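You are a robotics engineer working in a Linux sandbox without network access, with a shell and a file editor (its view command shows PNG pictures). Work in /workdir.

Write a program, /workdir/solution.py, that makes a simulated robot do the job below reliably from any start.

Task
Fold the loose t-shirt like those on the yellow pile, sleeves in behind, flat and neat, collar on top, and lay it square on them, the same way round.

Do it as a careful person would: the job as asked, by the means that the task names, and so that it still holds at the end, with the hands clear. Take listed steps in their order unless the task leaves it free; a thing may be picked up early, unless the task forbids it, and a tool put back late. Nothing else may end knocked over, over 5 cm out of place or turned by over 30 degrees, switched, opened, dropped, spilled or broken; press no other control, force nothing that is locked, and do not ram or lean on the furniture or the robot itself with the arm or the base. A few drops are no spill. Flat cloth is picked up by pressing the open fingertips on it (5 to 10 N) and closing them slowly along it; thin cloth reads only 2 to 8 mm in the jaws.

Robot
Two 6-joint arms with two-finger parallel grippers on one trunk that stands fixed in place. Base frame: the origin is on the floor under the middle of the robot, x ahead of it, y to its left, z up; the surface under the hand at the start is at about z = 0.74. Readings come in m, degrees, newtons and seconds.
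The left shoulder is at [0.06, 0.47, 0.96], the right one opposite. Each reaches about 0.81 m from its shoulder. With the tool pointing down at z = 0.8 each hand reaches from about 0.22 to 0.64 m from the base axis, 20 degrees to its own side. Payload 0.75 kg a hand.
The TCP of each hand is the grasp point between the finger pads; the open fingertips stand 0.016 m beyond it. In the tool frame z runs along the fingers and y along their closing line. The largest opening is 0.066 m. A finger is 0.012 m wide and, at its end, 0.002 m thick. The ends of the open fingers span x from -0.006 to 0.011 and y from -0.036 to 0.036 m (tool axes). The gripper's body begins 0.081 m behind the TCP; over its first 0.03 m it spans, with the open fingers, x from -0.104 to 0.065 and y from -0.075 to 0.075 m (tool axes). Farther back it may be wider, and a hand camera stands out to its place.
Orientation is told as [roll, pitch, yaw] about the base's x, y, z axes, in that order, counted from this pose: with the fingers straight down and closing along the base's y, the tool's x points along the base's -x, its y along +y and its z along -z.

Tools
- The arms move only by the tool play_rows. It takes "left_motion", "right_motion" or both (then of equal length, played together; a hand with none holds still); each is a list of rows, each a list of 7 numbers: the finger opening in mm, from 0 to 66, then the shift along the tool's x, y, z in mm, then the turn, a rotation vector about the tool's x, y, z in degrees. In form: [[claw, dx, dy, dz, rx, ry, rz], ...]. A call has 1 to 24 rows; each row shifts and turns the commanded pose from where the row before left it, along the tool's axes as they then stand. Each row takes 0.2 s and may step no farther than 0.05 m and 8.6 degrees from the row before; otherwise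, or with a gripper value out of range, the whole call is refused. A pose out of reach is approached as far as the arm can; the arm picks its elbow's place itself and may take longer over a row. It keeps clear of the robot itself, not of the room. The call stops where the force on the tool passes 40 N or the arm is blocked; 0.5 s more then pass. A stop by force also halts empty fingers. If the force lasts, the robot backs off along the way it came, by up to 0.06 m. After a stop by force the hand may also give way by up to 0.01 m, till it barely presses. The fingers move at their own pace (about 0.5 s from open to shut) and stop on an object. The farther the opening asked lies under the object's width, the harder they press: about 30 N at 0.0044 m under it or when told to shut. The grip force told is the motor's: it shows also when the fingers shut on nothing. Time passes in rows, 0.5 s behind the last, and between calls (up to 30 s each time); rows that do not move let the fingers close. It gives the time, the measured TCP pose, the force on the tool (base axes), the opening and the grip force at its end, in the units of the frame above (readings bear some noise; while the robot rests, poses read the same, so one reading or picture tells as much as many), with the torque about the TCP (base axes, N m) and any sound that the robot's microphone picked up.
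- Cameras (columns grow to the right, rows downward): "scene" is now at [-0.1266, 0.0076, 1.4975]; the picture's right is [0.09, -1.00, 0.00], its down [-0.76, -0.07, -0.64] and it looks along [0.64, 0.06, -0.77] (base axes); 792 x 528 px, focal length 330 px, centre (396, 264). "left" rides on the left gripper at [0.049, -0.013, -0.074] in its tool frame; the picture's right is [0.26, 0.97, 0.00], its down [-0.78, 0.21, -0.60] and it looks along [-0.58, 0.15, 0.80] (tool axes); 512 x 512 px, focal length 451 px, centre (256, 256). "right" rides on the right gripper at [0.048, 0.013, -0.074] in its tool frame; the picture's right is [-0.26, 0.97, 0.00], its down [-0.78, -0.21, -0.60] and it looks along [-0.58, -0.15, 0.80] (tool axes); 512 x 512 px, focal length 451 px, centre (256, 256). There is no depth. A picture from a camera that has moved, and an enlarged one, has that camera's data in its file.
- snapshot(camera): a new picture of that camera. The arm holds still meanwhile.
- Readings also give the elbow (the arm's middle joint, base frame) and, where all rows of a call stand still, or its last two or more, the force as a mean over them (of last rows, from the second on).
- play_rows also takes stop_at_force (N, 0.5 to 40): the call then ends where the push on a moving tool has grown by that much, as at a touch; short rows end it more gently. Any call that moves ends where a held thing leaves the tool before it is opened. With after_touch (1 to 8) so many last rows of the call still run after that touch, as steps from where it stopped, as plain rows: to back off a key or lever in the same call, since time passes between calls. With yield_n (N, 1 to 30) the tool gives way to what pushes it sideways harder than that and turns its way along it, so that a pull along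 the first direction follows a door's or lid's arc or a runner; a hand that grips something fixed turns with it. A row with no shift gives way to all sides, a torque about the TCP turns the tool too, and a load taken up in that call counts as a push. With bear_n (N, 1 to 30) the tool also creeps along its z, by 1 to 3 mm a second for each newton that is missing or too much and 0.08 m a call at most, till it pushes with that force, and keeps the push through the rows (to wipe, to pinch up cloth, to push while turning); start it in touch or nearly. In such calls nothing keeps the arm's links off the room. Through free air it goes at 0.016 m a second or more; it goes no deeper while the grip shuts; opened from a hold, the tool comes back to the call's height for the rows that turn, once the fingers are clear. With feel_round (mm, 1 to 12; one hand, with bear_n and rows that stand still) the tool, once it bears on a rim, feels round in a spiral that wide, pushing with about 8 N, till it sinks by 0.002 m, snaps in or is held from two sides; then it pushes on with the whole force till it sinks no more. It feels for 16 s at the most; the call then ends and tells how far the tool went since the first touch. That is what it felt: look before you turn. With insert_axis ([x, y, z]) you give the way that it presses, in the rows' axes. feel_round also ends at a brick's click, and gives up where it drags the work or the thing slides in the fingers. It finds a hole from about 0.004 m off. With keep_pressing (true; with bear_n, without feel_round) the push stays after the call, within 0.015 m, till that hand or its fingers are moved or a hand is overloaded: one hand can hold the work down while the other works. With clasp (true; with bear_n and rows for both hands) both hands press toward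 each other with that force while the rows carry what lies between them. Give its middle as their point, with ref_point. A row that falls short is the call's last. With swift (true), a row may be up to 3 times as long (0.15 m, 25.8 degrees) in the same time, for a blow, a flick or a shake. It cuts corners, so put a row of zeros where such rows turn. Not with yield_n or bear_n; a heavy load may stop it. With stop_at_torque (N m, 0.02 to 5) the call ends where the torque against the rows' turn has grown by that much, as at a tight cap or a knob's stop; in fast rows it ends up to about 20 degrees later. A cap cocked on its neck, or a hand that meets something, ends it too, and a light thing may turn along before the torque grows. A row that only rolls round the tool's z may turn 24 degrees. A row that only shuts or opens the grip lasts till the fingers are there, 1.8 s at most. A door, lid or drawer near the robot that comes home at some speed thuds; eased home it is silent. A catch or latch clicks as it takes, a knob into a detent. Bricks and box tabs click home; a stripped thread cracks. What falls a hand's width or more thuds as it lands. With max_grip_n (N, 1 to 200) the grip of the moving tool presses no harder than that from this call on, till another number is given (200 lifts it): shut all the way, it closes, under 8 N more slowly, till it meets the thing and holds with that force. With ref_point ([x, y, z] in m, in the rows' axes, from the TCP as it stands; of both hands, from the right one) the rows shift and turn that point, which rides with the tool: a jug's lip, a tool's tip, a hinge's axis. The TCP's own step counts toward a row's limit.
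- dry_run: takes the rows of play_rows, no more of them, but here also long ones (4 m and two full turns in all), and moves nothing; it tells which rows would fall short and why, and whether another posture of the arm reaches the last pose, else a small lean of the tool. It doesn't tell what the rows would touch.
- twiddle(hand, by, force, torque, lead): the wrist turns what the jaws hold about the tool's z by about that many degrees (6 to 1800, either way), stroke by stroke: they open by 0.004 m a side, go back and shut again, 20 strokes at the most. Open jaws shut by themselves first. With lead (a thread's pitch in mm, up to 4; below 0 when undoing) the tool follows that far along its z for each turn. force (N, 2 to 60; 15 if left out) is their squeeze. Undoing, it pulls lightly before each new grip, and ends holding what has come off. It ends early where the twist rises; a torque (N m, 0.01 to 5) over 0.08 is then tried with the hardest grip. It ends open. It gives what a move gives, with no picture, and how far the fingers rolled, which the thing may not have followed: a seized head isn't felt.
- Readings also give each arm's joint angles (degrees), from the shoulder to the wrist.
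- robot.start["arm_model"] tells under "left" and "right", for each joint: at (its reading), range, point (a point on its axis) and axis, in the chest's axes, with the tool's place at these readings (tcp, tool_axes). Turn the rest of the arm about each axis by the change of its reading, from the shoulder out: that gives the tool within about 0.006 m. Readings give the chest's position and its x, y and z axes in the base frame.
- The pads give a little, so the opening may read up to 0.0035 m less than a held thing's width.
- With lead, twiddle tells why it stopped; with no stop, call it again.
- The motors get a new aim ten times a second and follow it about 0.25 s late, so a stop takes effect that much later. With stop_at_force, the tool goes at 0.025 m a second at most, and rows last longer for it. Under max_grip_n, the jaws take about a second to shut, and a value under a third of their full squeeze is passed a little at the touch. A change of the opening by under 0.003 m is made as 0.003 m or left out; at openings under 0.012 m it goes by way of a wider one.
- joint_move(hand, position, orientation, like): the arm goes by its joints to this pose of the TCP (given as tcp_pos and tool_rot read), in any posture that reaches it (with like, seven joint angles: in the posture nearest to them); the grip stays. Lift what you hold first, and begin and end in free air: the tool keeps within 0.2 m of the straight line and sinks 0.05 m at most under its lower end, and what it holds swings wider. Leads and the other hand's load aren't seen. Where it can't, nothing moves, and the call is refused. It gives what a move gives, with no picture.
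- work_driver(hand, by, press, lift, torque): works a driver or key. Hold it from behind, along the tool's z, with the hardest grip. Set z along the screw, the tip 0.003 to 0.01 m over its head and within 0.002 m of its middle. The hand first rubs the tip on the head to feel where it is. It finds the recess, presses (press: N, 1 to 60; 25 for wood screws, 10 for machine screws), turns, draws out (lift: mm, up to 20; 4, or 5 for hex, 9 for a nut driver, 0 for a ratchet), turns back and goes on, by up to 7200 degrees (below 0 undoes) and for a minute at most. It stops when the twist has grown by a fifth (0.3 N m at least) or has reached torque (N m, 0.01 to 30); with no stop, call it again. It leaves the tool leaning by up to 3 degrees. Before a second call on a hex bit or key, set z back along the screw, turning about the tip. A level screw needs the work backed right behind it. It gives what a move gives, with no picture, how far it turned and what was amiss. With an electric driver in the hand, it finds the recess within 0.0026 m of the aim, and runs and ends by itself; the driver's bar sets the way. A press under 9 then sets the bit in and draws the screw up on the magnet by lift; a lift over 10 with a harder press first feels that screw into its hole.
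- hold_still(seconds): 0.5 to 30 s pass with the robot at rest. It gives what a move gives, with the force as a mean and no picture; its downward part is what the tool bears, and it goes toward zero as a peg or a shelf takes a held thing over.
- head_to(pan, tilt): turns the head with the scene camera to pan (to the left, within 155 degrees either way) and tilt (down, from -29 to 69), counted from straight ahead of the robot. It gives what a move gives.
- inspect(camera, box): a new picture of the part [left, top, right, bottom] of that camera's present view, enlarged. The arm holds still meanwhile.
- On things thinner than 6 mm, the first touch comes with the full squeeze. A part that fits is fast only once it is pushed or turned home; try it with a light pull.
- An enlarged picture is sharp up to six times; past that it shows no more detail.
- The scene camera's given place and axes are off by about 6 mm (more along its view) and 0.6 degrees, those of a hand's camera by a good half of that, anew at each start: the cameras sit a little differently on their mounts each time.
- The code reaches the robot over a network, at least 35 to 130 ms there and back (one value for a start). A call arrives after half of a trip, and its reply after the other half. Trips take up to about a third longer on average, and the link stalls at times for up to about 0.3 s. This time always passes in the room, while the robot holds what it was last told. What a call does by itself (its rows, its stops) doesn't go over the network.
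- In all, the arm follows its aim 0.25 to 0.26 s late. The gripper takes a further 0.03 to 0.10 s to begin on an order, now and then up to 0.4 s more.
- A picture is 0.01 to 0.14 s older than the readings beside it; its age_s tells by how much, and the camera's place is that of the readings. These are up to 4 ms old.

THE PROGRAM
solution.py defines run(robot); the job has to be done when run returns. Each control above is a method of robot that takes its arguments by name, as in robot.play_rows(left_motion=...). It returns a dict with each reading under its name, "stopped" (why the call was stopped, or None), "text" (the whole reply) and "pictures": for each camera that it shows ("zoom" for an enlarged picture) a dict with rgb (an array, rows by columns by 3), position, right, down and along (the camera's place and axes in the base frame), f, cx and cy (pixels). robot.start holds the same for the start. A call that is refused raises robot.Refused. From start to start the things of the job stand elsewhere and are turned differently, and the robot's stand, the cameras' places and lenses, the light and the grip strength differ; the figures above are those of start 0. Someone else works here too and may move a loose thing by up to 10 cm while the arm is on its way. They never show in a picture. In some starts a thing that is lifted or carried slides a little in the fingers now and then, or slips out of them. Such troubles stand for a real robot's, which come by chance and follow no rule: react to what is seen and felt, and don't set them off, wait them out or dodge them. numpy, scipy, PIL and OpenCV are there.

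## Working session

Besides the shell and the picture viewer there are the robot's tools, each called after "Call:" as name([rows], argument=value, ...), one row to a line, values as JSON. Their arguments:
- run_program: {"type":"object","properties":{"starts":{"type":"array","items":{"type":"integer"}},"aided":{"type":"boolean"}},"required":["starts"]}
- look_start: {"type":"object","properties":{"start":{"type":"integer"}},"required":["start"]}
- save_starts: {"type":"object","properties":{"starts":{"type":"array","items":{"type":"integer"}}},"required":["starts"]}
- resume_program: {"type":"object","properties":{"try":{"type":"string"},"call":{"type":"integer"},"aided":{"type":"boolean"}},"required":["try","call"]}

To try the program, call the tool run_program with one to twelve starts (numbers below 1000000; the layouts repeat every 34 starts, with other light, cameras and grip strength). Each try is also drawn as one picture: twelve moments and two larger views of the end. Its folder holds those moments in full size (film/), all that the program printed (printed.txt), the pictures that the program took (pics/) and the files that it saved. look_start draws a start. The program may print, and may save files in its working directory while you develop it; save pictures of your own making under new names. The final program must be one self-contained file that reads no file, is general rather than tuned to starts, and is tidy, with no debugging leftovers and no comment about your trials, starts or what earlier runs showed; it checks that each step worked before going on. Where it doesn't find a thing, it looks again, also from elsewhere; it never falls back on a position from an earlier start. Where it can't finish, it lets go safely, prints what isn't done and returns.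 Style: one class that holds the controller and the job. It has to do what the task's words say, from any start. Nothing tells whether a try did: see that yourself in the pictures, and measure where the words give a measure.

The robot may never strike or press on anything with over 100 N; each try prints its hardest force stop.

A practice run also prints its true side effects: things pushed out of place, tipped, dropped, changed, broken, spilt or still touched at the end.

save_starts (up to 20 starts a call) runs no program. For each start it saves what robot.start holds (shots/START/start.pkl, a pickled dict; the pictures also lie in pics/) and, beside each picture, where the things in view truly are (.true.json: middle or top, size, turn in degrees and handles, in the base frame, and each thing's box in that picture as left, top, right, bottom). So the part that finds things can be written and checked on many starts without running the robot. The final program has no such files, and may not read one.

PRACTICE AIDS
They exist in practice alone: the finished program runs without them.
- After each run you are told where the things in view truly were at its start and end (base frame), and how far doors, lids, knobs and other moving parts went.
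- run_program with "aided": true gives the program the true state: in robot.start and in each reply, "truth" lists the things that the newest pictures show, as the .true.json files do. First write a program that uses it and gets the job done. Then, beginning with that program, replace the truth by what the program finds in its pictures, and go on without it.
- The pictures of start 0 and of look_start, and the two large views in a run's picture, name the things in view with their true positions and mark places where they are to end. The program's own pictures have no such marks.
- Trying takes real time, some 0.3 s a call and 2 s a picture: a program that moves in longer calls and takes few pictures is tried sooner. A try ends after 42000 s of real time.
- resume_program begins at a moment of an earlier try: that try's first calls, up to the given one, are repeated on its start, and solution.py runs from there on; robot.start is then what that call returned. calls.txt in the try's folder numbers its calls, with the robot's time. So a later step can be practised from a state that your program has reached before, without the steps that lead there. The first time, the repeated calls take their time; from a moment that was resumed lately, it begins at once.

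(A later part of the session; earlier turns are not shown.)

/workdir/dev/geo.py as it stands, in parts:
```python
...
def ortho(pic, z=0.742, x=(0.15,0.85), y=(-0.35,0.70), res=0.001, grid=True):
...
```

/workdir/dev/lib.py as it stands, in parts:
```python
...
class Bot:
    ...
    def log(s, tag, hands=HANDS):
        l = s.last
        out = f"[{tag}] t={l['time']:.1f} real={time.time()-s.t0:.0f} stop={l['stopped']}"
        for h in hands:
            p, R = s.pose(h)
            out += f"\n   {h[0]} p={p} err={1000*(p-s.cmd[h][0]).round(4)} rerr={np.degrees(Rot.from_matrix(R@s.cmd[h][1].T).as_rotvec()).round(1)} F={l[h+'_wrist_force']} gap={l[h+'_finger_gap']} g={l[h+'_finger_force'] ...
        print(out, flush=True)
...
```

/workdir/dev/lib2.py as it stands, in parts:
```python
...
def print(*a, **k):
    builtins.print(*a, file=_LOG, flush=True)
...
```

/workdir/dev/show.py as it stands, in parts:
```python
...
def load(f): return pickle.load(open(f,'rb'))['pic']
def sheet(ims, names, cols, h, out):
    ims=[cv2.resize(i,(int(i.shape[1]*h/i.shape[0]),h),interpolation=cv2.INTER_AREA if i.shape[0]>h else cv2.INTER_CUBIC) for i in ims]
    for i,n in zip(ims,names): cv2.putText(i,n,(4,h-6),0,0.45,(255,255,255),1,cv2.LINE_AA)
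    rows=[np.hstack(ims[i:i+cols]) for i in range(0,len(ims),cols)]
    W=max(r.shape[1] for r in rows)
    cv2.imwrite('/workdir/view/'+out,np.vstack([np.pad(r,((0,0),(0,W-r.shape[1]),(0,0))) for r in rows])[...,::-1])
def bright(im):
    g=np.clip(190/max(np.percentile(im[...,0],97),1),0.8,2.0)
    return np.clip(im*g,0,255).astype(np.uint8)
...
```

Call:
run_program(starts=[0,1,2,3,4,5,6,7,8,9], aided=true)

```text
start 0: the program crashed; ended at 109 s after 69 calls; force stops 0; side effects: none; picture: runs/005_start0/film.png
truly, at the start (base frame, m): loose t-shirt middle [0.479, 0.049, 0.742], its own corners (two of the hem, then the upper outer ends) [[0.263, -0.138, 0.742], [0.234, 0.194, 0.742], [0.572, 0.31, 0.743], [0.616, -0.193, 0.743]], the middle of its top edge [0.681, 0.066, 0.742], 100% lying open; folded t-shirt middle [0.484, 0.467, 0.792], turned -77.0 degrees; folded t-shirt middle [0.49, 0.464, 0.771], turned -76.0 degrees
truly, at the end (base frame, m): loose t-shirt middle [0.441, 0.043, 0.745], its own corners (two of the hem, then the upper outer ends) [[0.244, -0.098, 0.742], [0.217, 0.171, 0.753], [0.529, 0.019, 0.76], [0.522, -0.176, 0.741]], the middle of its top edge [0.643, 0.049, 0.742], 78% lying open; warning tape middle [0.813, -0.182, 0.764], turned -90.0 degrees; watch strap box middle [0.328, -0.442, 0.748], turned -86.0 degrees; earphone box middle [0.428, -0.442, 0.748], turned -95.0 degrees; warning tape middle [0.803, -0.297, 0.764], turned -90.0 degrees; kraft mailer left inner wall middle [0.343, -0.587, 0.741], turned to 0.0 degrees (shut 90.0, open 0.0); folded t-shirt middle [0.49, 0.464, 0.771], turned -76.0 degrees; kraft mailer left wall top middle [0.343, -0.618, 0.741], turned to 0.0 degrees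 (shut 90.0, open 0.0); folded t-shirt middle [0.484, 0.467, 0.792], turned -77.0 degrees; folded t-shirt middle [0.494, 0.473, 0.75], turned -78.0 degrees
truly, parts that move: kraft mailer left inner wall turns from 90 (shut) to 0 (open) degrees: 0 at the start, 0 to 0 on the way, 0 at the end; kraft mailer left wall top turns from 90 (shut) to 0 (open) degrees: 0 at the start, 0 to 0 on the way, 0 at the end
Traceback (most recent call last):
  File "solution.py", line 425, in run
    b.pinch({'left': g}, top=0.025, press=0.006)
    ~~~~~~~^^^^^^^^^^^^^^^^^^^^^^^^^^^^^^^^^^^^^
  File "solution.py", line 306, in pinch
    s.play(paths); s.log('pressed', todo)
    ~~~~~~^^^^^^^
  File "solution.py", line 58, in play
    s.last = s.r.play_rows(**args, **kw)
             ~~~~~~~~~~~~~^^^^^^^^^^^^^^
Refused: row 1 steps farther than a row can; nothing moved

start 1: the program ran to its end; ended at 154 s after 96 calls; force stops 0; side effects: none; picture: runs/005_start1/film.png
truly, at the start (base frame, m): loose t-shirt middle [0.479, 0.049, 0.742], its own corners (two of the hem, then the upper outer ends) [[0.263, -0.138, 0.742], [0.234, 0.194, 0.742], [0.572, 0.31, 0.743], [0.616, -0.193, 0.743]], the middle of its top edge [0.681, 0.066, 0.742], 100% lying open; folded t-shirt middle [0.481, 0.433, 0.792], turned -86.0 degrees; folded t-shirt middle [0.487, 0.43, 0.771], turned -85.0 degrees; watch strap box middle [0.328, -0.442, 0.748], turned -86.0 degrees; earphone box middle [0.428, -0.442, 0.748], turned -95.0 degrees; folded t-shirt middle [0.493, 0.434, 0.75], turned -88.0 degrees
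truly, at the end (base frame, m): loose t-shirt middle [0.548, 0.363, 0.802], its own corners (two of the hem, then the upper outer ends) [[0.478, 0.343, 0.803], [0.4, 0.489, 0.807], [0.595, 0.36, 0.784], [0.656, 0.312, 0.743]], the middle of its top edge [0.668, 0.29, 0.746], 25% lying open; watch strap box middle [0.328, -0.442, 0.748], turned -86.0 degrees; folded t-shirt middle [0.481, 0.433, 0.792], turned -86.0 degrees; folded t-shirt middle [0.487, 0.43, 0.771], turned -85.0 degrees; earphone box middle [0.428, -0.442, 0.748], turned -95.0 degrees; folded t-shirt middle [0.493, 0.434, 0.75], turned -88.0 degrees; kraft mailer left inner wall middle [0.343, -0.587, 0.741], turned to 0.0 degrees (shut 90.0, open 0.0); kraft mailer left wall top middle [0.343, -0.618, 0.741], turned to 0.0 degrees (shut 90.0, open 0.0)
truly, parts that move: kraft mailer left inner wall turns from 90 (shut) to 0 (open) degrees: 0 at the start, 0 to 0 on the way, 0 at the end; kraft mailer left wall top turns from 90 (shut) to 0 (open) degrees: 0 at the start, 0 to 0 on the way, 0 at the end

start 2: the program ran to its end; ended at 147 s after 88 calls; force stops 0; side effects: none; picture: runs/005_start2/film.png
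truly, at the start (base frame, m): loose t-shirt middle [0.479, 0.049, 0.742], its own corners (two of the hem, then the upper outer ends) [[0.263, -0.138, 0.742], [0.234, 0.194, 0.742], [0.572, 0.31, 0.743], [0.616, -0.193, 0.743]], the middle of its top edge [0.681, 0.066, 0.742], 100% lying open; folded t-shirt middle [0.478, 0.44, 0.792], turned -89.0 degrees; folded t-shirt middle [0.485, 0.434, 0.771], turned -88.0 degrees; watch strap box middle [0.328, -0.442, 0.748], turned -86.0 degrees; earphone box middle [0.428, -0.442, 0.748], turned -95.0 degrees; folded t-shirt middle [0.487, 0.438, 0.75], turned -91.0 degrees
truly, at the end (base frame, m): loose t-shirt middle [0.474, 0.361, 0.811], its own corners (two of the hem, then the upper outer ends) [[0.489, 0.241, 0.742], [0.395, 0.408, 0.804], [0.542, 0.365, 0.823], [0.502, 0.27, 0.754]], the middle of its top edge [0.531, 0.471, 0.813], 23% lying open; folded t-shirt middle [0.478, 0.44, 0.792], turned -89.0 degrees; watch strap box middle [0.328, -0.442, 0.748], turned -86.0 degrees; folded t-shirt middle [0.485, 0.434, 0.771], turned -88.0 degrees; earphone box middle [0.428, -0.442, 0.748], turned -95.0 degrees; folded t-shirt middle [0.487, 0.438, 0.75], turned -91.0 degrees; kraft mailer left inner wall middle [0.343, -0.587, 0.741], turned to 0.0 degrees (shut 90.0, open 0.0); kraft mailer left wall top middle [0.343, -0.618, 0.741], turned to 0.0 degrees (shut 90.0, open 0.0)
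truly, parts that move: kraft mailer left inner wall turns from 90 (shut) to 0 (open) degrees: 0 at the start, 0 to 0 on the way, 0 at the end; kraft mailer left wall top turns from 90 (shut) to 0 (open) degrees: 0 at the start, 0 to 0 on the way, 0 at the end

start 3: the program crashed; ended at 112 s after 74 calls; force stops 0; side effects: none; picture: runs/005_start3/film.png
truly, at the start (base frame, m): loose t-shirt middle [0.479, 0.049, 0.742], its own corners (two of the hem, then the upper outer ends) [[0.263, -0.138, 0.742], [0.234, 0.194, 0.742], [0.572, 0.31, 0.743], [0.616, -0.193, 0.743]], the middle of its top edge [0.681, 0.066, 0.742], 100% lying open; folded t-shirt middle [0.472, 0.479, 0.792], turned -103.0 degrees; folded t-shirt middle [0.473, 0.466, 0.771], turned -102.0 degrees
truly, at the end (base frame, m): loose t-shirt middle [0.447, 0.047, 0.745], its own corners (two of the hem, then the upper outer ends) [[0.241, -0.081, 0.742], [0.235, 0.11, 0.753], [0.551, 0.02, 0.754], [0.532, -0.164, 0.741]], the middle of its top edge [0.65, 0.066, 0.742], 72% lying open; warning tape middle [0.813, -0.182, 0.764], turned -90.0 degrees; watch strap box middle [0.328, -0.442, 0.748], turned -86.0 degrees; earphone box middle [0.428, -0.442, 0.748], turned -95.0 degrees; warning tape middle [0.803, -0.297, 0.764], turned -90.0 degrees; kraft mailer left inner wall middle [0.343, -0.587, 0.741], turned to 0.0 degrees (shut 90.0, open 0.0); kraft mailer left wall top middle [0.343, -0.618, 0.741], turned to 0.0 degrees (shut 90.0, open 0.0)
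truly, parts that move: kraft mailer left inner wall turns from 90 (shut) to 0 (open) degrees: 0 at the start, 0 to 0 on the way, 0 at the end; kraft mailer left wall top turns from 90 (shut) to 0 (open) degrees: 0 at the start, 0 to 0 on the way, 0 at the end
Traceback (most recent call last):
  File "solution.py", line 425, in run
    b.pinch({'left': g}, top=0.025, press=0.006)
    ~~~~~~~^^^^^^^^^^^^^^^^^^^^^^^^^^^^^^^^^^^^^
  File "solution.py", line 306, in pinch
    s.play(paths); s.log('pressed', todo)
    ~~~~~~^^^^^^^
  File "solution.py", line 58, in play
    s.last = s.r.play_rows(**args, **kw)
             ~~~~~~~~~~~~~^^^^^^^^^^^^^^
Refused: row 1 steps farther than a row can; nothing moved

start 4: the program ran to its end; ended at 149 s after 93 calls; force stops 0; side effects: none; picture: runs/005_start4/film.png
truly, at the start (base frame, m): loose t-shirt middle [0.479, 0.049, 0.742], its own corners (two of the hem, then the upper outer ends) [[0.263, -0.138, 0.742], [0.234, 0.194, 0.742], [0.572, 0.31, 0.743], [0.616, -0.193, 0.743]], the middle of its top edge [0.681, 0.066, 0.742], 100% lying open; folded t-shirt middle [0.431, 0.459, 0.792], turned -110.0 degrees; folded t-shirt middle [0.431, 0.45, 0.771], turned -108.0 degrees; folded t-shirt middle [0.438, 0.456, 0.75], turned -111.0 degrees
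truly, at the end (base frame, m): loose t-shirt middle [0.436, 0.402, 0.812], its own corners (two of the hem, then the upper outer ends) [[0.469, 0.24, 0.748], [0.348, 0.322, 0.742], [0.46, 0.459, 0.852], [0.542, 0.425, 0.795]], the middle of its top edge [0.419, 0.341, 0.828], 24% lying open; folded t-shirt middle [0.431, 0.459, 0.792], turned -110.0 degrees; folded t-shirt middle [0.431, 0.45, 0.771], turned -108.0 degrees; watch strap box middle [0.328, -0.442, 0.748], turned -86.0 degrees; folded t-shirt middle [0.438, 0.456, 0.75], turned -111.0 degrees; earphone box middle [0.428, -0.442, 0.748], turned -95.0 degrees; kraft mailer left inner wall middle [0.343, -0.587, 0.741], turned to 0.0 degrees (shut 90.0, open 0.0); kraft mailer left wall top middle [0.343, -0.618, 0.741], turned to 0.0 degrees (shut 90.0, open 0.0)
truly, parts that move: kraft mailer left inner wall turns from 90 (shut) to 0 (open) degrees: 0 at the start, 0 to 0 on the way, 0 at the end; kraft mailer left wall top turns from 90 (shut) to 0 (open) degrees: 0 at the start, 0 to 0 on the way, 0 at the end

start 5: the program ran to its end; ended at 148 s after 90 calls; force stops 0; side effects: none; picture: runs/005_start5/film.png
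truly, at the start (base frame, m): loose t-shirt middle [0.479, 0.049, 0.742], its own corners (two of the hem, then the upper outer ends) [[0.263, -0.138, 0.742], [0.234, 0.194, 0.742], [0.572, 0.31, 0.743], [0.616, -0.193, 0.743]], the middle of its top edge [0.681, 0.066, 0.742], 100% lying open; watch strap box middle [0.328, -0.442, 0.748], turned -86.0 degrees; folded t-shirt middle [0.441, 0.445, 0.792], turned -90.0 degrees; earphone box middle [0.428, -0.442, 0.748], turned -95.0 degrees; folded t-shirt middle [0.448, 0.439, 0.771], turned -89.0 degrees
truly, at the end (base frame, m): loose t-shirt middle [0.456, 0.455, 0.808], its own corners (two of the hem, then the upper outer ends) [[0.569, 0.388, 0.743], [0.475, 0.464, 0.83], [0.405, 0.442, 0.824], [0.602, 0.449, 0.741]], the middle of its top edge [0.481, 0.397, 0.804], 32% lying open; folded t-shirt middle [0.441, 0.445, 0.792], turned -90.0 degrees; folded t-shirt middle [0.448, 0.439, 0.771], turned -89.0 degrees; watch strap box middle [0.328, -0.442, 0.748], turned -86.0 degrees; folded t-shirt middle [0.451, 0.443, 0.75], turned -91.0 degrees; earphone box middle [0.428, -0.442, 0.748], turned -95.0 degrees; kraft mailer left inner wall middle [0.343, -0.587, 0.741], turned to 0.0 degrees (shut 90.0, open 0.0); kraft mailer left wall top middle [0.343, -0.618, 0.741], turned to 0.0 degrees (shut 90.0, open 0.0)
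truly, parts that move: kraft mailer left inner wall turns from 90 (shut) to 0 (open) degrees: 0 at the start, 0 to 0 on the way, 0 at the end; kraft mailer left wall top turns from 90 (shut) to 0 (open) degrees: 0 at the start, 0 to 0 on the way, 0 at the end

start 6: the program ran to its end; ended at 150 s after 88 calls; force stops 0; side effects: none; picture: runs/005_start6/film.png
truly, at the start (base frame, m): loose t-shirt middle [0.479, 0.049, 0.742], its own corners (two of the hem, then the upper outer ends) [[0.263, -0.138, 0.742], [0.234, 0.194, 0.742], [0.572, 0.31, 0.743], [0.616, -0.193, 0.743]], the middle of its top edge [0.681, 0.066, 0.742], 100% lying open; folded t-shirt middle [0.506, 0.451, 0.792], turned -89.0 degrees; folded t-shirt middle [0.513, 0.446, 0.771], turned -88.0 degrees; folded t-shirt middle [0.516, 0.45, 0.75], turned -90.0 degrees; watch strap box middle [0.328, -0.442, 0.748], turned -86.0 degrees; earphone box middle [0.428, -0.442, 0.748], turned -95.0 degrees
truly, at the end (base frame, m): loose t-shirt middle [0.421, 0.402, 0.798], its own corners (two of the hem, then the upper outer ends) [[0.283, 0.3, 0.744], [0.367, 0.391, 0.741], [0.462, 0.319, 0.741], [0.431, 0.367, 0.809]], the middle of its top edge [0.556, 0.376, 0.819], 29% lying open; watch strap box middle [0.328, -0.442, 0.748], turned -86.0 degrees; folded t-shirt middle [0.506, 0.451, 0.792], turned -89.0 degrees; earphone box middle [0.428, -0.442, 0.748], turned -95.0 degrees; folded t-shirt middle [0.513, 0.446, 0.771], turned -88.0 degrees; folded t-shirt middle [0.516, 0.45, 0.75], turned -90.0 degrees; kraft mailer left inner wall middle [0.343, -0.587, 0.741], turned to 0.0 degrees (shut 90.0, open 0.0); kraft mailer left wall top middle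 [0.343, -0.618, 0.741], turned to 0.0 degrees (shut 90.0, open 0.0)
truly, parts that move: kraft mailer left inner wall turns from 90 (shut) to 0 (open) degrees: 0 at the start, 0 to 0 on the way, 0 at the end; kraft mailer left wall top turns from 90 (shut) to 0 (open) degrees: 0 at the start, 0 to 0 on the way, 0 at the end

start 7: the program ran to its end; ended at 141 s after 92 calls; force stops 0; side effects: none; picture: runs/005_start7/film.png
truly, at the start (base frame, m): loose t-shirt middle [0.479, 0.049, 0.742], its own corners (two of the hem, then the upper outer ends) [[0.263, -0.137, 0.742], [0.234, 0.194, 0.742], [0.572, 0.31, 0.743], [0.616, -0.193, 0.743]], the middle of its top edge [0.681, 0.066, 0.742], 100% lying open; folded t-shirt middle [0.507, 0.448, 0.792], turned -90.0 degrees; folded t-shirt middle [0.513, 0.441, 0.771], turned -89.0 degrees; folded t-shirt middle [0.516, 0.445, 0.75], turned -92.0 degrees; earphone box middle [0.428, -0.442, 0.748], turned -95.0 degrees; watch strap box middle [0.328, -0.442, 0.748], turned -86.0 degrees
truly, at the end (base frame, m): loose t-shirt middle [0.447, 0.055, 0.744], its own corners (two of the hem, then the upper outer ends) [[0.257, -0.128, 0.742], [0.212, 0.154, 0.742], [0.44, 0.271, 0.741], [0.604, -0.142, 0.742]], the middle of its top edge [0.64, 0.114, 0.742], 88% lying open; watch strap box middle [0.328, -0.442, 0.748], turned -86.0 degrees; earphone box middle [0.428, -0.442, 0.748], turned -95.0 degrees; folded t-shirt middle [0.507, 0.448, 0.792], turned -90.0 degrees; folded t-shirt middle [0.513, 0.441, 0.771], turned -89.0 degrees; folded t-shirt middle [0.516, 0.445, 0.75], turned -92.0 degrees; kraft mailer left inner wall middle [0.343, -0.587, 0.741], turned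 to 0.0 degrees (shut 90.0, open 0.0); kraft mailer left wall top middle [0.343, -0.618, 0.741], turned to 0.0 degrees (shut 90.0, open 0.0)
truly, parts that move: kraft mailer left inner wall turns from 90 (shut) to 0 (open) degrees: 0 at the start, 0 to 0 on the way, 0 at the end; kraft mailer left wall top turns from 90 (shut) to 0 (open) degrees: 0 at the start, 0 to 0 on the way, 0 at the end

start 8: the program ran to its end; ended at 112 s after 86 calls; force stops 0; side effects: none; picture: runs/005_start8/film.png
truly, at the start (base frame, m): loose t-shirt middle [0.479, 0.049, 0.742], its own corners (two of the hem, then the upper outer ends) [[0.263, -0.137, 0.742], [0.234, 0.194, 0.742], [0.572, 0.31, 0.743], [0.616, -0.193, 0.743]], the middle of its top edge [0.681, 0.066, 0.742], 100% lying open; folded t-shirt middle [0.478, 0.449, 0.792], turned -75.0 degrees; folded t-shirt middle [0.484, 0.445, 0.771], turned -74.0 degrees; folded t-shirt middle [0.488, 0.455, 0.75], turned -77.0 degrees; earphone box middle [0.428, -0.442, 0.748], turned -95.0 degrees; watch strap box middle [0.328, -0.442, 0.748], turned -86.0 degrees
truly, at the end (base frame, m): loose t-shirt middle [0.432, 0.048, 0.746], its own corners (two of the hem, then the upper outer ends) [[0.259, 0.012, 0.744], [0.499, 0.149, 0.762], [0.481, 0.299, 0.742], [0.523, -0.188, 0.742]], the middle of its top edge [0.572, 0.069, 0.742], 69% lying open; folded t-shirt middle [0.478, 0.449, 0.792], turned -75.0 degrees; folded t-shirt middle [0.484, 0.445, 0.771], turned -74.0 degrees; watch strap box middle [0.328, -0.442, 0.748], turned -86.0 degrees; folded t-shirt middle [0.488, 0.455, 0.75], turned -77.0 degrees; earphone box middle [0.428, -0.442, 0.748], turned -95.0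 degrees; kraft mailer left inner wall middle [0.343, -0.587, 0.741], turned to 0.0 degrees (shut 90.0, open 0.0); kraft mailer left wall top middle [0.343, -0.618, 0.741], turned to 0.0 degrees (shut 90.0, open 0.0)
truly, parts that move: kraft mailer left inner wall turns from 90 (shut) to 0 (open) degrees: 0 at the start, 0 to 0 on the way, 0 at the end; kraft mailer left wall top turns from 90 (shut) to 0 (open) degrees: 0 at the start, 0 to 0 on the way, 0 at the end; kraft mailer left lid wing turns from 90 (shut) to 0 (open) degrees: 0 at the start, 0 to 0 on the way, 0 at the end; kraft mailer left back ear turns from 90 (shut) to 0 (open) degrees: 0 at the start, 0 to 0 on the way, 0 at the end

start 9: the program ran to its end; ended at 115 s after 86 calls; force stops 0; side effects: none; picture: runs/005_start9/film.png
truly, at the start (base frame, m): loose t-shirt middle [0.479, 0.049, 0.742], its own corners (two of the hem, then the upper outer ends) [[0.263, -0.138, 0.742], [0.234, 0.194, 0.742], [0.572, 0.31, 0.743], [0.616, -0.193, 0.743]], the middle of its top edge [0.681, 0.066, 0.742], 100% lying open; folded t-shirt middle [0.433, 0.446, 0.792], turned -80.0 degrees; folded t-shirt middle [0.44, 0.445, 0.771], turned -79.0 degrees; folded t-shirt middle [0.444, 0.452, 0.75], turned -81.0 degrees
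truly, at the end (base frame, m): loose t-shirt middle [0.437, 0.051, 0.747], its own corners (two of the hem, then the upper outer ends) [[0.511, -0.073, 0.751], [0.537, 0.132, 0.76], [0.474, 0.301, 0.741], [0.482, -0.193, 0.742]], the middle of its top edge [0.561, 0.059, 0.742], 60% lying open; folded t-shirt middle [0.433, 0.446, 0.792], turned -80.0 degrees; folded t-shirt middle [0.44, 0.445, 0.771], turned -79.0 degrees; watch strap box middle [0.328, -0.442, 0.748], turned -86.0 degrees; folded t-shirt middle [0.444, 0.452, 0.75], turned -81.0 degrees; earphone box middle [0.428, -0.442, 0.748], turned -95.0 degrees; kraft mailer left inner wall middle [0.343, -0.587, 0.741], turned to 0.0 degrees (shut 90.0, open 0.0); kraft mailer left wall top middle [0.343, -0.618, 0.741], turned to 0.0 degrees (shut 90.0, open 0.0)
truly, parts that move: kraft mailer left inner wall turns from 90 (shut) to 0 (open) degrees: 0 at the start, 0 to 0 on the way, 0 at the end; kraft mailer left wall top turns from 90 (shut) to 0 (open) degrees: 0 at the start, 0 to 0 on the way, 0 at the end
```

```bash
cd /workdir/dev; ls /workdir/runs/005_start1; python3 show.py a.png 8 230 ortho '005_start[0-3]/v*_turned' '005_start[4-7]/v*_turned' ; python3 - <<'E'
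import glob,os
from show import *
ims=[];names=[]
for s in range(10):
    fs=sorted(glob.glob(f'/workdir/runs/005_start{s}/v*.pkl'))
    fs=[f for f in fs if f.split('_')[-1][:-4] in('turned','side','nearer','back','half')]
    while len(fs)<6: fs.append(fs[-1])
    for f in fs[:6]:
        ims.append(bright(ortho(load(f),z=0.748,x=(0.18,0.8),y=(-0.26,0.34)))); names.append(f'{s}:'+os.path.basename(f)[:-4])
sheet(ims[:30],names[:30],6,260,'a.png'); sheet(ims[30:],names[30:],6,260,'b.png')
E
```

```text
calls.txt
film
film.png
log.txt
pics
printed.txt
solution.py
v01_start.pkl
v02_turned.pkl
v03_above_left.pkl
v04_above_right.pkl
v05_pressed_left.pkl
v06_pressed_right.pkl
v07_pressed_left.pkl
v08_pinched_left.pkl
v09_pinched_right.pkl
v10_held.pkl
v11_side.pkl
v12_nearer.pkl
v13_above_left.pkl
v14_above_right.pkl
v15_pressed_left.pkl
v16_pressed_right.pkl
v17_pressed_left.pkl
v18_pressed_right.pkl
v19_pressed_left.pkl
v20_pinched_left.pkl
v21_pinched_right.pkl
v22_held.pkl
v23_side.pkl
v24_back.pkl
v25_above_left.pkl
v26_above_right.pkl
v27_pressed_left.pkl
v28_pressed_right.pkl
v29_pressed_left.pkl
v30_pressed_right.pkl
v31_pressed_right.pkl
v32_pinched_left.pkl
v33_pinched_right.pkl
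v34_held.pkl
v35_half.pkl
v36_packet.pkl
v37_above_left.pkl
v38_pressed_left.pkl
v39_pressed_left.pkl
v40_pinched_left.pkl
v41_hang_right.pkl
v42_hang.pkl
v43_over.pkl
v44_laid.pkl
v45_end.pkl
v99_end.pkl
```

View /workdir/view/a.png

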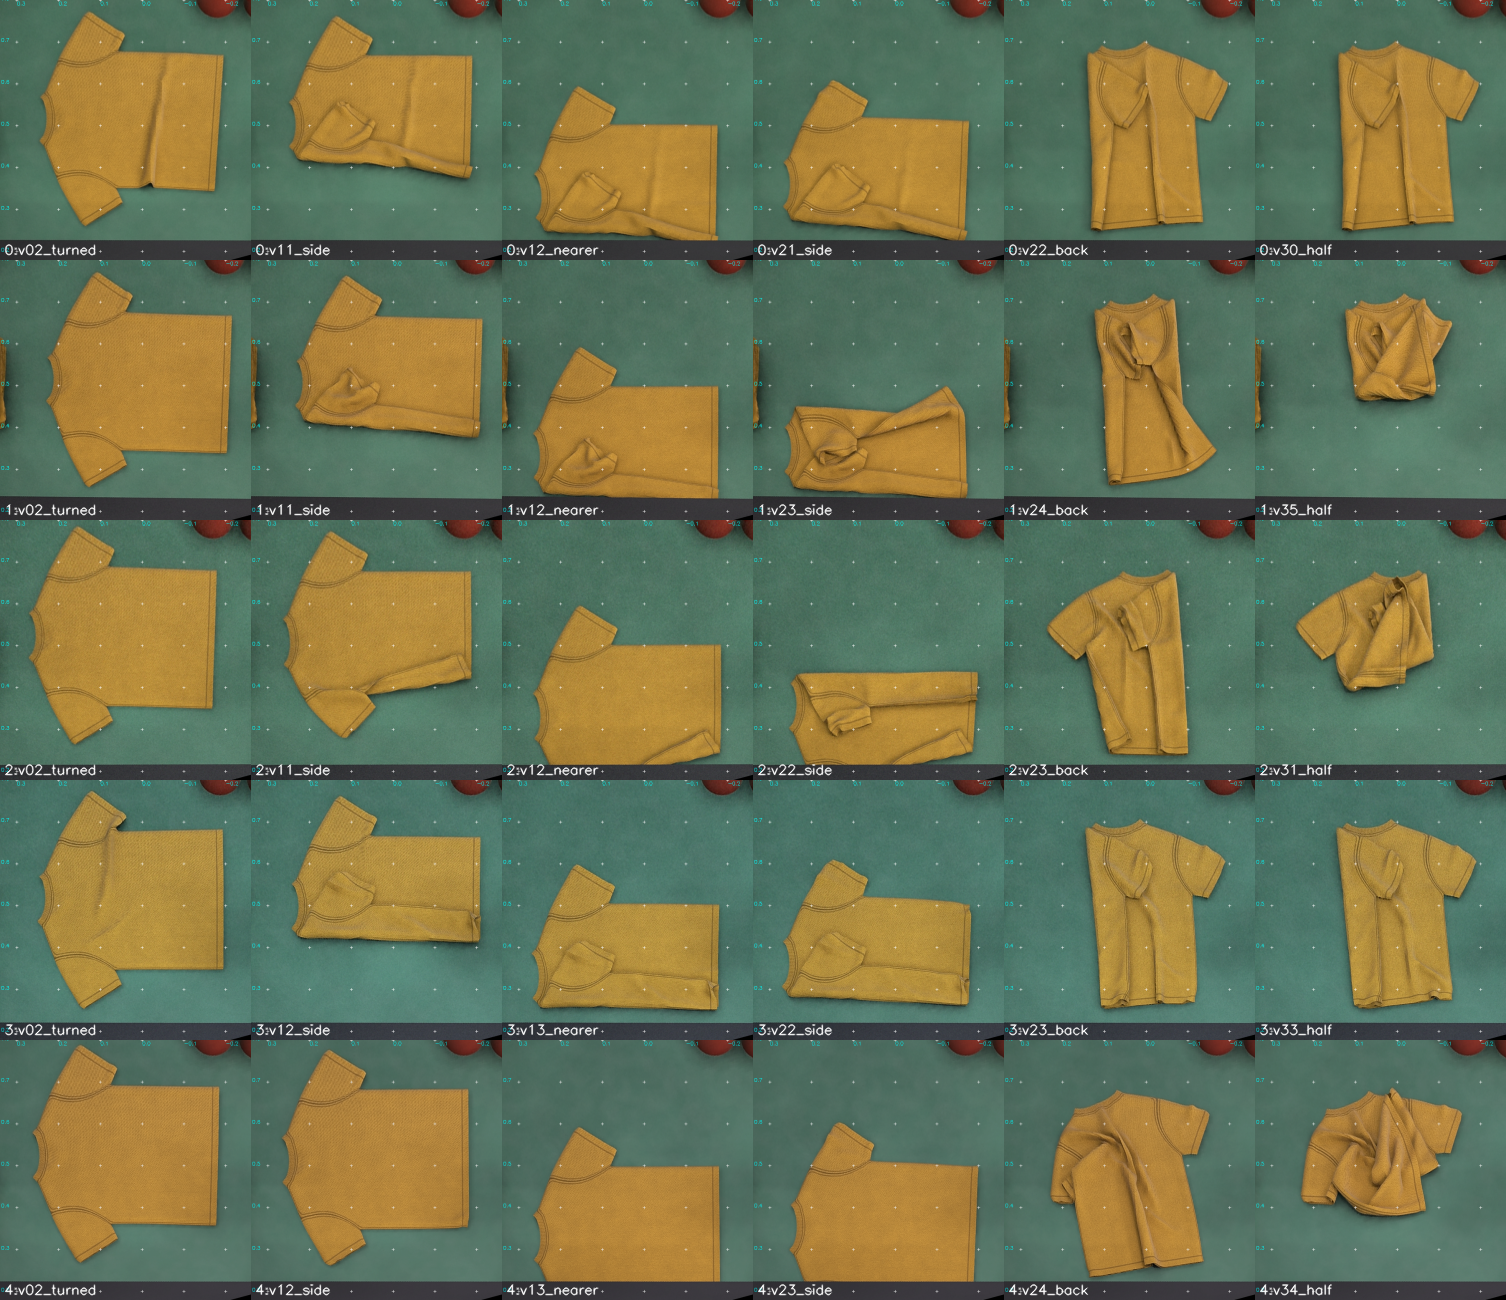

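View /workdir/view/b.png

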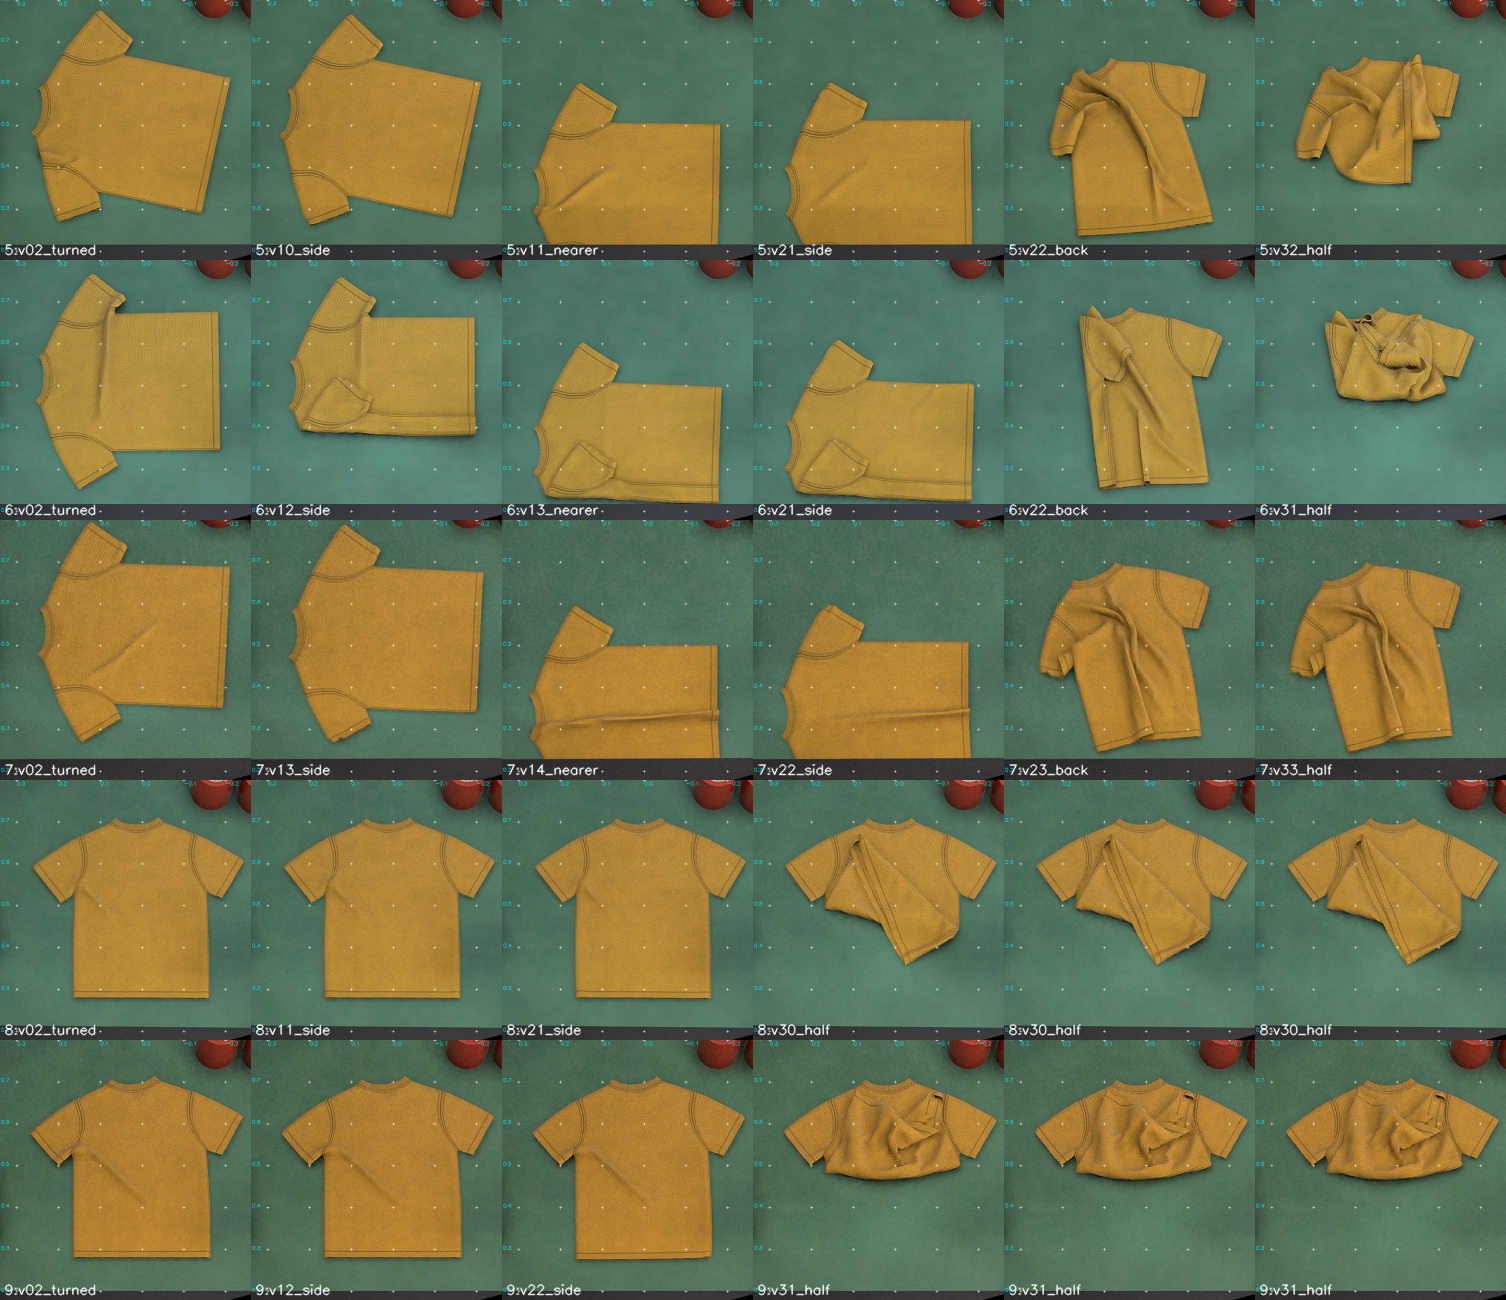

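```bash
cd /workdir/runs; sed -n 1,75p 005_start3/log.txt | grep -v truth | cut -c1-200
```

```text
start 3 (1, ('d', 28, 24), (28, 24), 0.9, (22, 20), 'collar')
[start] t=3.6 real=13 stop=None
{'o': array([0.2527, 0.0252]), 'yaw': np.float64(5.0), 'length': np.float64(0.4515611473709995), 'half': np.float64(0.16609950417406488), 'tip': array([0.3416, 0.26  ]), 'asym': np.float64(0.001089004
[slid] t=11.3 real=215 stop=None
   l p=[0.4222 0.1447 0.8032] err=[ -4.8   4.9 -13.8] rerr=[ 0.8  1.5 -0.1] F=[0.7, 0.7, -2.1] gap=0.0299 g=0.0
   r p=[ 0.5915 -0.0811  0.7988] err=[ -6.9  -1.7 -18. ] rerr=[-0.3  1.4 -0.1] F=[9.7, 8.3, -1.7] gap=0.0299 g=0.0
[turned] t=13.9 real=223 stop=None
   track [-0.0051  0.0065] 0.0 0.6650485436893204
[above] t=17.9 real=234 stop=None
   l p=[0.2739 0.1365 0.793 ] err=[ 1.2 -0.9  8. ] rerr=[-0.2 -0.4  0.7] F=[-0.7, -0.1, 1.1] gap=0.0241 g=0.1
   r p=[ 0.3594 -0.1797  0.7933] err=[-1.1  2.7  8.3] rerr=[ 0.6 -0.2 -0.1] F=[-0.2, -0.8, 0.9] gap=0.0241 g=0.0
   aim left n=82 t=[-3.3  8.7] total=[-3.3  8.7] a=0.4 q=1.00 mount=[ 1.8 -2. ]
   aim right n=70 t=[-7.9  2. ] total=[-7.9  2. ] a=-6.0 q=1.00 mount=None
[pressed] t=19.7 real=261 stop=None
   l p=[0.2709 0.1408 0.7591] err=[ 1.5 -5.3 10.1] rerr=[-1.  -0.8  0. ] F=[-2.5, 2.1, 11.7] gap=0.0241 g=1.0
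   r p=[ 0.3544 -0.1751  0.7584] err=[1.7 5.3 9.4] rerr=[ 0.8 -0.4  0.3] F=[-2.7, -3.4, 11.8] gap=0.0241 g=0.5
   aim left n=75 t=[1.9 0. ] total=[-1.4  8.7] a=-0.8 q=1.00 mount=[ 1.8 -2. ]
   off left along=1.2 across=-5.5
   aim right n=58 t=[ 3. -3.] total=[-4.9 -1. ] a=-1.5 q=1.00 mount=None
   off right along=5.2 across=6.8
[pressed] t=21.8 real=364 stop=None
   r p=[ 0.357  -0.1836  0.7586] err=[3.2 5.3 9.6] rerr=[ 0.9 -0.5  0.1] F=[-0.8, -0.9, 6.7] gap=0.0241 g=0.7
   aim right n=63 t=[-2.3 -2.5] total=[-7.1 -3.5] a=-2.6 q=1.00 mount=None
   off right along=4.4 across=-0.9
[pressed] t=23.8 real=453 stop=None
   r p=[ 0.3531 -0.1868  0.7583] err=[3.  4.6 9.3] rerr=[ 1.  -0.6  0.2] F=[-2.0, -2.5, 9.0] gap=0.0241 g=0.2
   aim right n=64 t=[ 0.  -3.6] total=[-7.1 -7.1] a=-1.5 q=1.00 mount=[-1.4 -1.2]
   off right along=2.0 across=2.2
[pinched] t=26.3 real=556 stop=None
   l p=[0.2726 0.1396 0.759 ] err=[ 3.2 -6.5 10. ] rerr=[-1.3 -1.   0. ] F=[-2.7, 3.0, 11.8] gap=0.002 g=19.7
   r p=[ 0.353  -0.186   0.7582] err=[2.9 5.4 9.2] rerr=[ 1.1 -0.6  0.2] F=[-1.0, -2.3, 10.2] gap=0.0023 g=20.1
[arc] t=30.4 real=711 stop=None
   l p=[0.5464 0.1391 0.7774] err=[-2.1 -0.1  2.4] rerr=[-0.3  0.2 -0.5] F=[-8.7, 6.3, 0.4] gap=0.0017 g=18.2
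   r p=[ 0.4554 -0.1825  0.7767] err=[-2.6  2.3  3.7] rerr=[0.2 0.5 0.9] F=[-5.2, -4.7, 1.6] gap=0.002 g=32.9
[held] t=30.4 real=715 stop=None
[released] t=32.3 real=767 stop=None
[side] t=35.2 real=781 stop=None
   track [0.0178 0.0127] 0.0 0.898989898989899
[slid] t=41.7 real=869 stop=None
   l p=[0.323  0.2142 0.8155] err=[-4.   2.7 -9.5] rerr=[0.7 1.1 0.2] F=[0.2, 0.7, -2.3] gap=0.0296 g=0.1
   r p=[ 0.336  -0.1107  0.8092] err=[ -1.   -4.2 -15.8] rerr=[-1.1  0.9  0.4] F=[-1.5, -1.1, -2.4] gap=0.0299 g=0.1
[nearer] t=43.9 real=874 stop=None
   track [-0.0048 -0.0005] 0.0 0.9393939393939394
[above] t=47.6 real=881 stop=None
   l p=[0.584  0.1553 0.7887] err=[-0.7 -1.   3.3] rerr=[-0.4  0.2  0.4] F=[-5.5, 2.0, 1.5] gap=0.0238 g=0.0
   r p=[ 0.4979 -0.1631  0.789 ] err=[0.5 2.3 4. ] rerr=[0.6 0.3 0.1] F=[-3.3, -1.8, 1.1] gap=0.0238 g=0.0
   aim left n=44 t=[-5.9  7.5] total=[-5.9  7.5] a=-3.8 q=1.00 mount=[ 1.8 -2. ]
   aim right n=44 t=[-6.4  2. ] total=[-6.4  2. ] a=-3.7 q=1.00 mount=[-1.4 -1.2]
[pressed] t=49.3 real=904 stop=None
   l p=[0.5804 0.1584 0.7599] err=[ 1.5 -5.4 10.5] rerr=[-0.9 -0.5  0.2] F=[-0.4, -0.3, 6.2] gap=0.0238 g=0.8
   r p=[ 0.4943 -0.159   0.7586] err=[3.3 4.4 9.6] rerr=[ 0.9 -0.2  0.3] F=[-1.1, -1.1, 6.3] gap=0.0238 g=0.0
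   aim left n=58 t=[ 4.7 -0.7] total=[-1.1  6.8] a=-0.4 q=1.00 mount=[ 1.7 -2.1]
   off left along=4.2 across=4.0
   aim right n=47 t=[-0.5 -0.5] total=[-6.9  1.5] a=-2.2 q=1.00 mount=[-2.5 -1.2]
   off right along=0.9 across=-6.4
[pressed] t=51.6 real=967 stop=None
   l p=[0.5826 0.1632 0.7598] err=[ 0.6 -5.5 10.4] rerr=[-0.8 -0.3  0.1] F=[-4.8, 1.6, 4.7] gap=0.0238 g=0.3
   aim left n=57 t=[0. 4.] total=[-1.1 10.8] a=-0.4 q=1.00 mount=[ 1.7 -2.1]
   off left along=1.9 across=3.7
[pinched] t=58.7 real=1155 stop=None
   l p=[0.584  0.1634 0.7594] err=[ 2.  -5.3 10. ] rerr=[-0.7 -0.6 -0. ] F=[-6.9, 4.1, 5.3] gap=0.0 g=13.9
   r p=[ 0.494  -0.1569  0.7585] err=[3.  6.5 9.5] rerr=[ 0.8 -0.6  0. ] F=[-3.1, -1.9, 6.9] gap=0.0 g=11.0
[arc] t=62.4 real=1193 stop=None
   l p=[0.312  0.1585 0.7845] err=[ 3.  -2.8  9.5] rerr=[-0.8 -0.4  0.4] F=[1.8, -0.2, 1.6] gap=0.0 g=13.5
   r p=[ 0.3901 -0.1537  0.7725] err=[ 0.7  2.  -0.5] rerr=[-0.   0.3 -0.4] F=[3.3, 2.2, 0.6] gap=0.0 g=10.7
[held] t=62.4 real=1195 stop=None
[released] t=64.8 real=1199 stop=None
[side] t=67.4 real=1206 stop=None
```

```bash
cd /workdir/dev; python3 - <<'E'
import re,glob,os
from show import *
ims=[];names=[]
for s in range(10):
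    L=open(f'/workdir/runs/005_start{s}/log.txt').read().split('\n')
    print(L[0]); k=0; row=[]
    for i,l in enumerate(L):
        if l.startswith('[pinched]'):
            for m in L[i+1:i+3]:
                g=re.search(r'^   ([lr]) p=\[(.*?)\] err=\[(.*?)\].*F=\[(.*?)\] gap=(\S+) g=(\S+)',m)
                if g: row.append(f"{g[1]} z{float(g[2].split()[2])*1000-700:.0f} Fz{float(g[4].split(',')[2]):.0f} gap{float(g[5])*1000:.1f} g{float(g[6]):.0f}")
    print('   ',' | '.join(row))
    fs=sorted(glob.glob(f'/workdir/runs/005_start{s}/v*.pkl'))
    last={}; out=[]
    for f in fs:
        n=os.path.basename(f)[4:-4]
        if n.startswith('pressed'): last[n.split('_')[1]]=f
        if n.startswith('pinched'): out.append((last[n.split('_')[1]],f))
    for a,b in out[:4]:
        for f in (a,b):
            ims.append(bright(load(f)['rgb'][130:350,150:370])); names.append(f'{s}:'+os.path.basename(f)[4:-4])
sheet(ims[:40],names[:40],8,200,'a.png'); sheet(ims[40:],names[40:],8,200,'b.png')
E
```

```text
start 0 (1, ('v', 14, 20), (20, 26), 0.8, (22, 20), 'collar')
    l z56 Fz11 gap1.4 g30 | r z57 Fz22 gap0.0 g23 | l z58 Fz5 gap0.0 g0 | r z59 Fz8 gap0.0 g2 | l z83 Fz2 gap0.0 g24 | r z66 Fz2 gap0.0 g23
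start 1 (1, ('v', 22, 20), (28, 24), 0.8, (16, 22), 'fold')
    l z58 Fz12 gap1.4 g28 | r z59 Fz11 gap0.0 g17 | l z60 Fz8 gap1.7 g24 | r z59 Fz10 gap0.0 g19 | l z73 Fz-1 gap0.0 g24 | r z61 Fz18 gap2.5 g15 | l z61 Fz10 gap7.8 g6
start 2 (1, ('d', 20, 26), (20, 26), 0.9, (28, 24), 'side')
    l z58 Fz11 gap0.0 g26 | r z57 Fz9 gap2.2 g34 | l z58 Fz7 gap2.5 g11 | r z57 Fz10 gap2.2 g12 | l z61 Fz12 gap0.0 g16 | r z60 Fz10 gap2.0 g27 | l z58 Fz8 gap3.0 g27
start 3 (1, ('d', 28, 24), (28, 24), 0.9, (22, 20), 'collar')
    l z59 Fz12 gap2.0 g20 | r z58 Fz10 gap2.3 g20 | l z59 Fz5 gap0.0 g14 | r z58 Fz7 gap0.0 g11 | l z64 Fz15 gap0.9 g5 | r z61 Fz10 gap1.7 g33
start 4 (1, ('v', 10, 16), (14, 20), 0.8, (12, 18), 'side')
    l z58 Fz9 gap0.0 g8 | r z60 Fz10 gap0.0 g6 | l z57 Fz6 gap0.0 g16 | r z60 Fz10 gap0.0 g12 | l z82 Fz2 gap0.0 g26 | r z66 Fz29 gap2.5 g13 | l z57 Fz8 gap2.5 g15
start 5 (1, ('v', 18, 24), (24, 30), 0.95, (22, 26), 'fold')
    l z56 Fz11 gap0.0 g13 | r z57 Fz7 gap0.0 g0 | l z55 Fz9 gap0.0 g21 | r z57 Fz9 gap0.0 g6 | l z81 Fz1 gap0.0 g26 | r z58 Fz20 gap2.7 g11 | l z56 Fz10 gap2.5 g33
start 6 (1, ('d', 14, 20), (14, 20), 0.7, (22, 20), 'collar_v')
    l z58 Fz11 gap2.4 g13 | r z58 Fz8 gap1.8 g18 | l z58 Fz6 gap0.0 g13 | r z58 Fz7 gap1.8 g28 | l z64 Fz14 gap2.2 g17 | r z62 Fz14 gap2.0 g19 | l z58 Fz9 gap3.3 g22
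start 7 (1, ('v', 16, 14), (20, 16), 0.9, (18, 16), 'side')
    l z57 Fz9 gap0.0 g3 | r z58 Fz9 gap0.0 g7 | l z58 Fz6 gap0.0 g6 | r z58 Fz8 gap0.0 g2 | l z76 Fz1 gap0.0 g26 | r z72 Fz-1 gap0.0 g26 | l z63 Fz2 gap0.0 g25
start 8 (0, ('d', 20, 26), (20, 26), 0.8, (22, 20), 'collar')
    l z102 Fz5 gap0.0 g25 | r z54 Fz-2 gap0.0 g25 | r z79 Fz2 gap0.0 g25 | l z68 Fz1 gap0.0 g25 | l z56 Fz7 gap1.7 g28 | r z62 Fz20 gap0.0 g10 | l z96 Fz2 gap0.0 g25
start 9 (0, ('d', 28, 24), (28, 24), 0.9, (22, 20), 'side')
    l z66 Fz2 gap0.0 g22 | r z70 Fz-0 gap0.0 g24 | r z68 Fz0 gap0.0 g24 | l z59 Fz0 gap0.0 g17 | l z62 Fz12 gap2.4 g15 | r z60 Fz17 gap2.2 g16 | l z65 Fz2 gap0.0 g21
```

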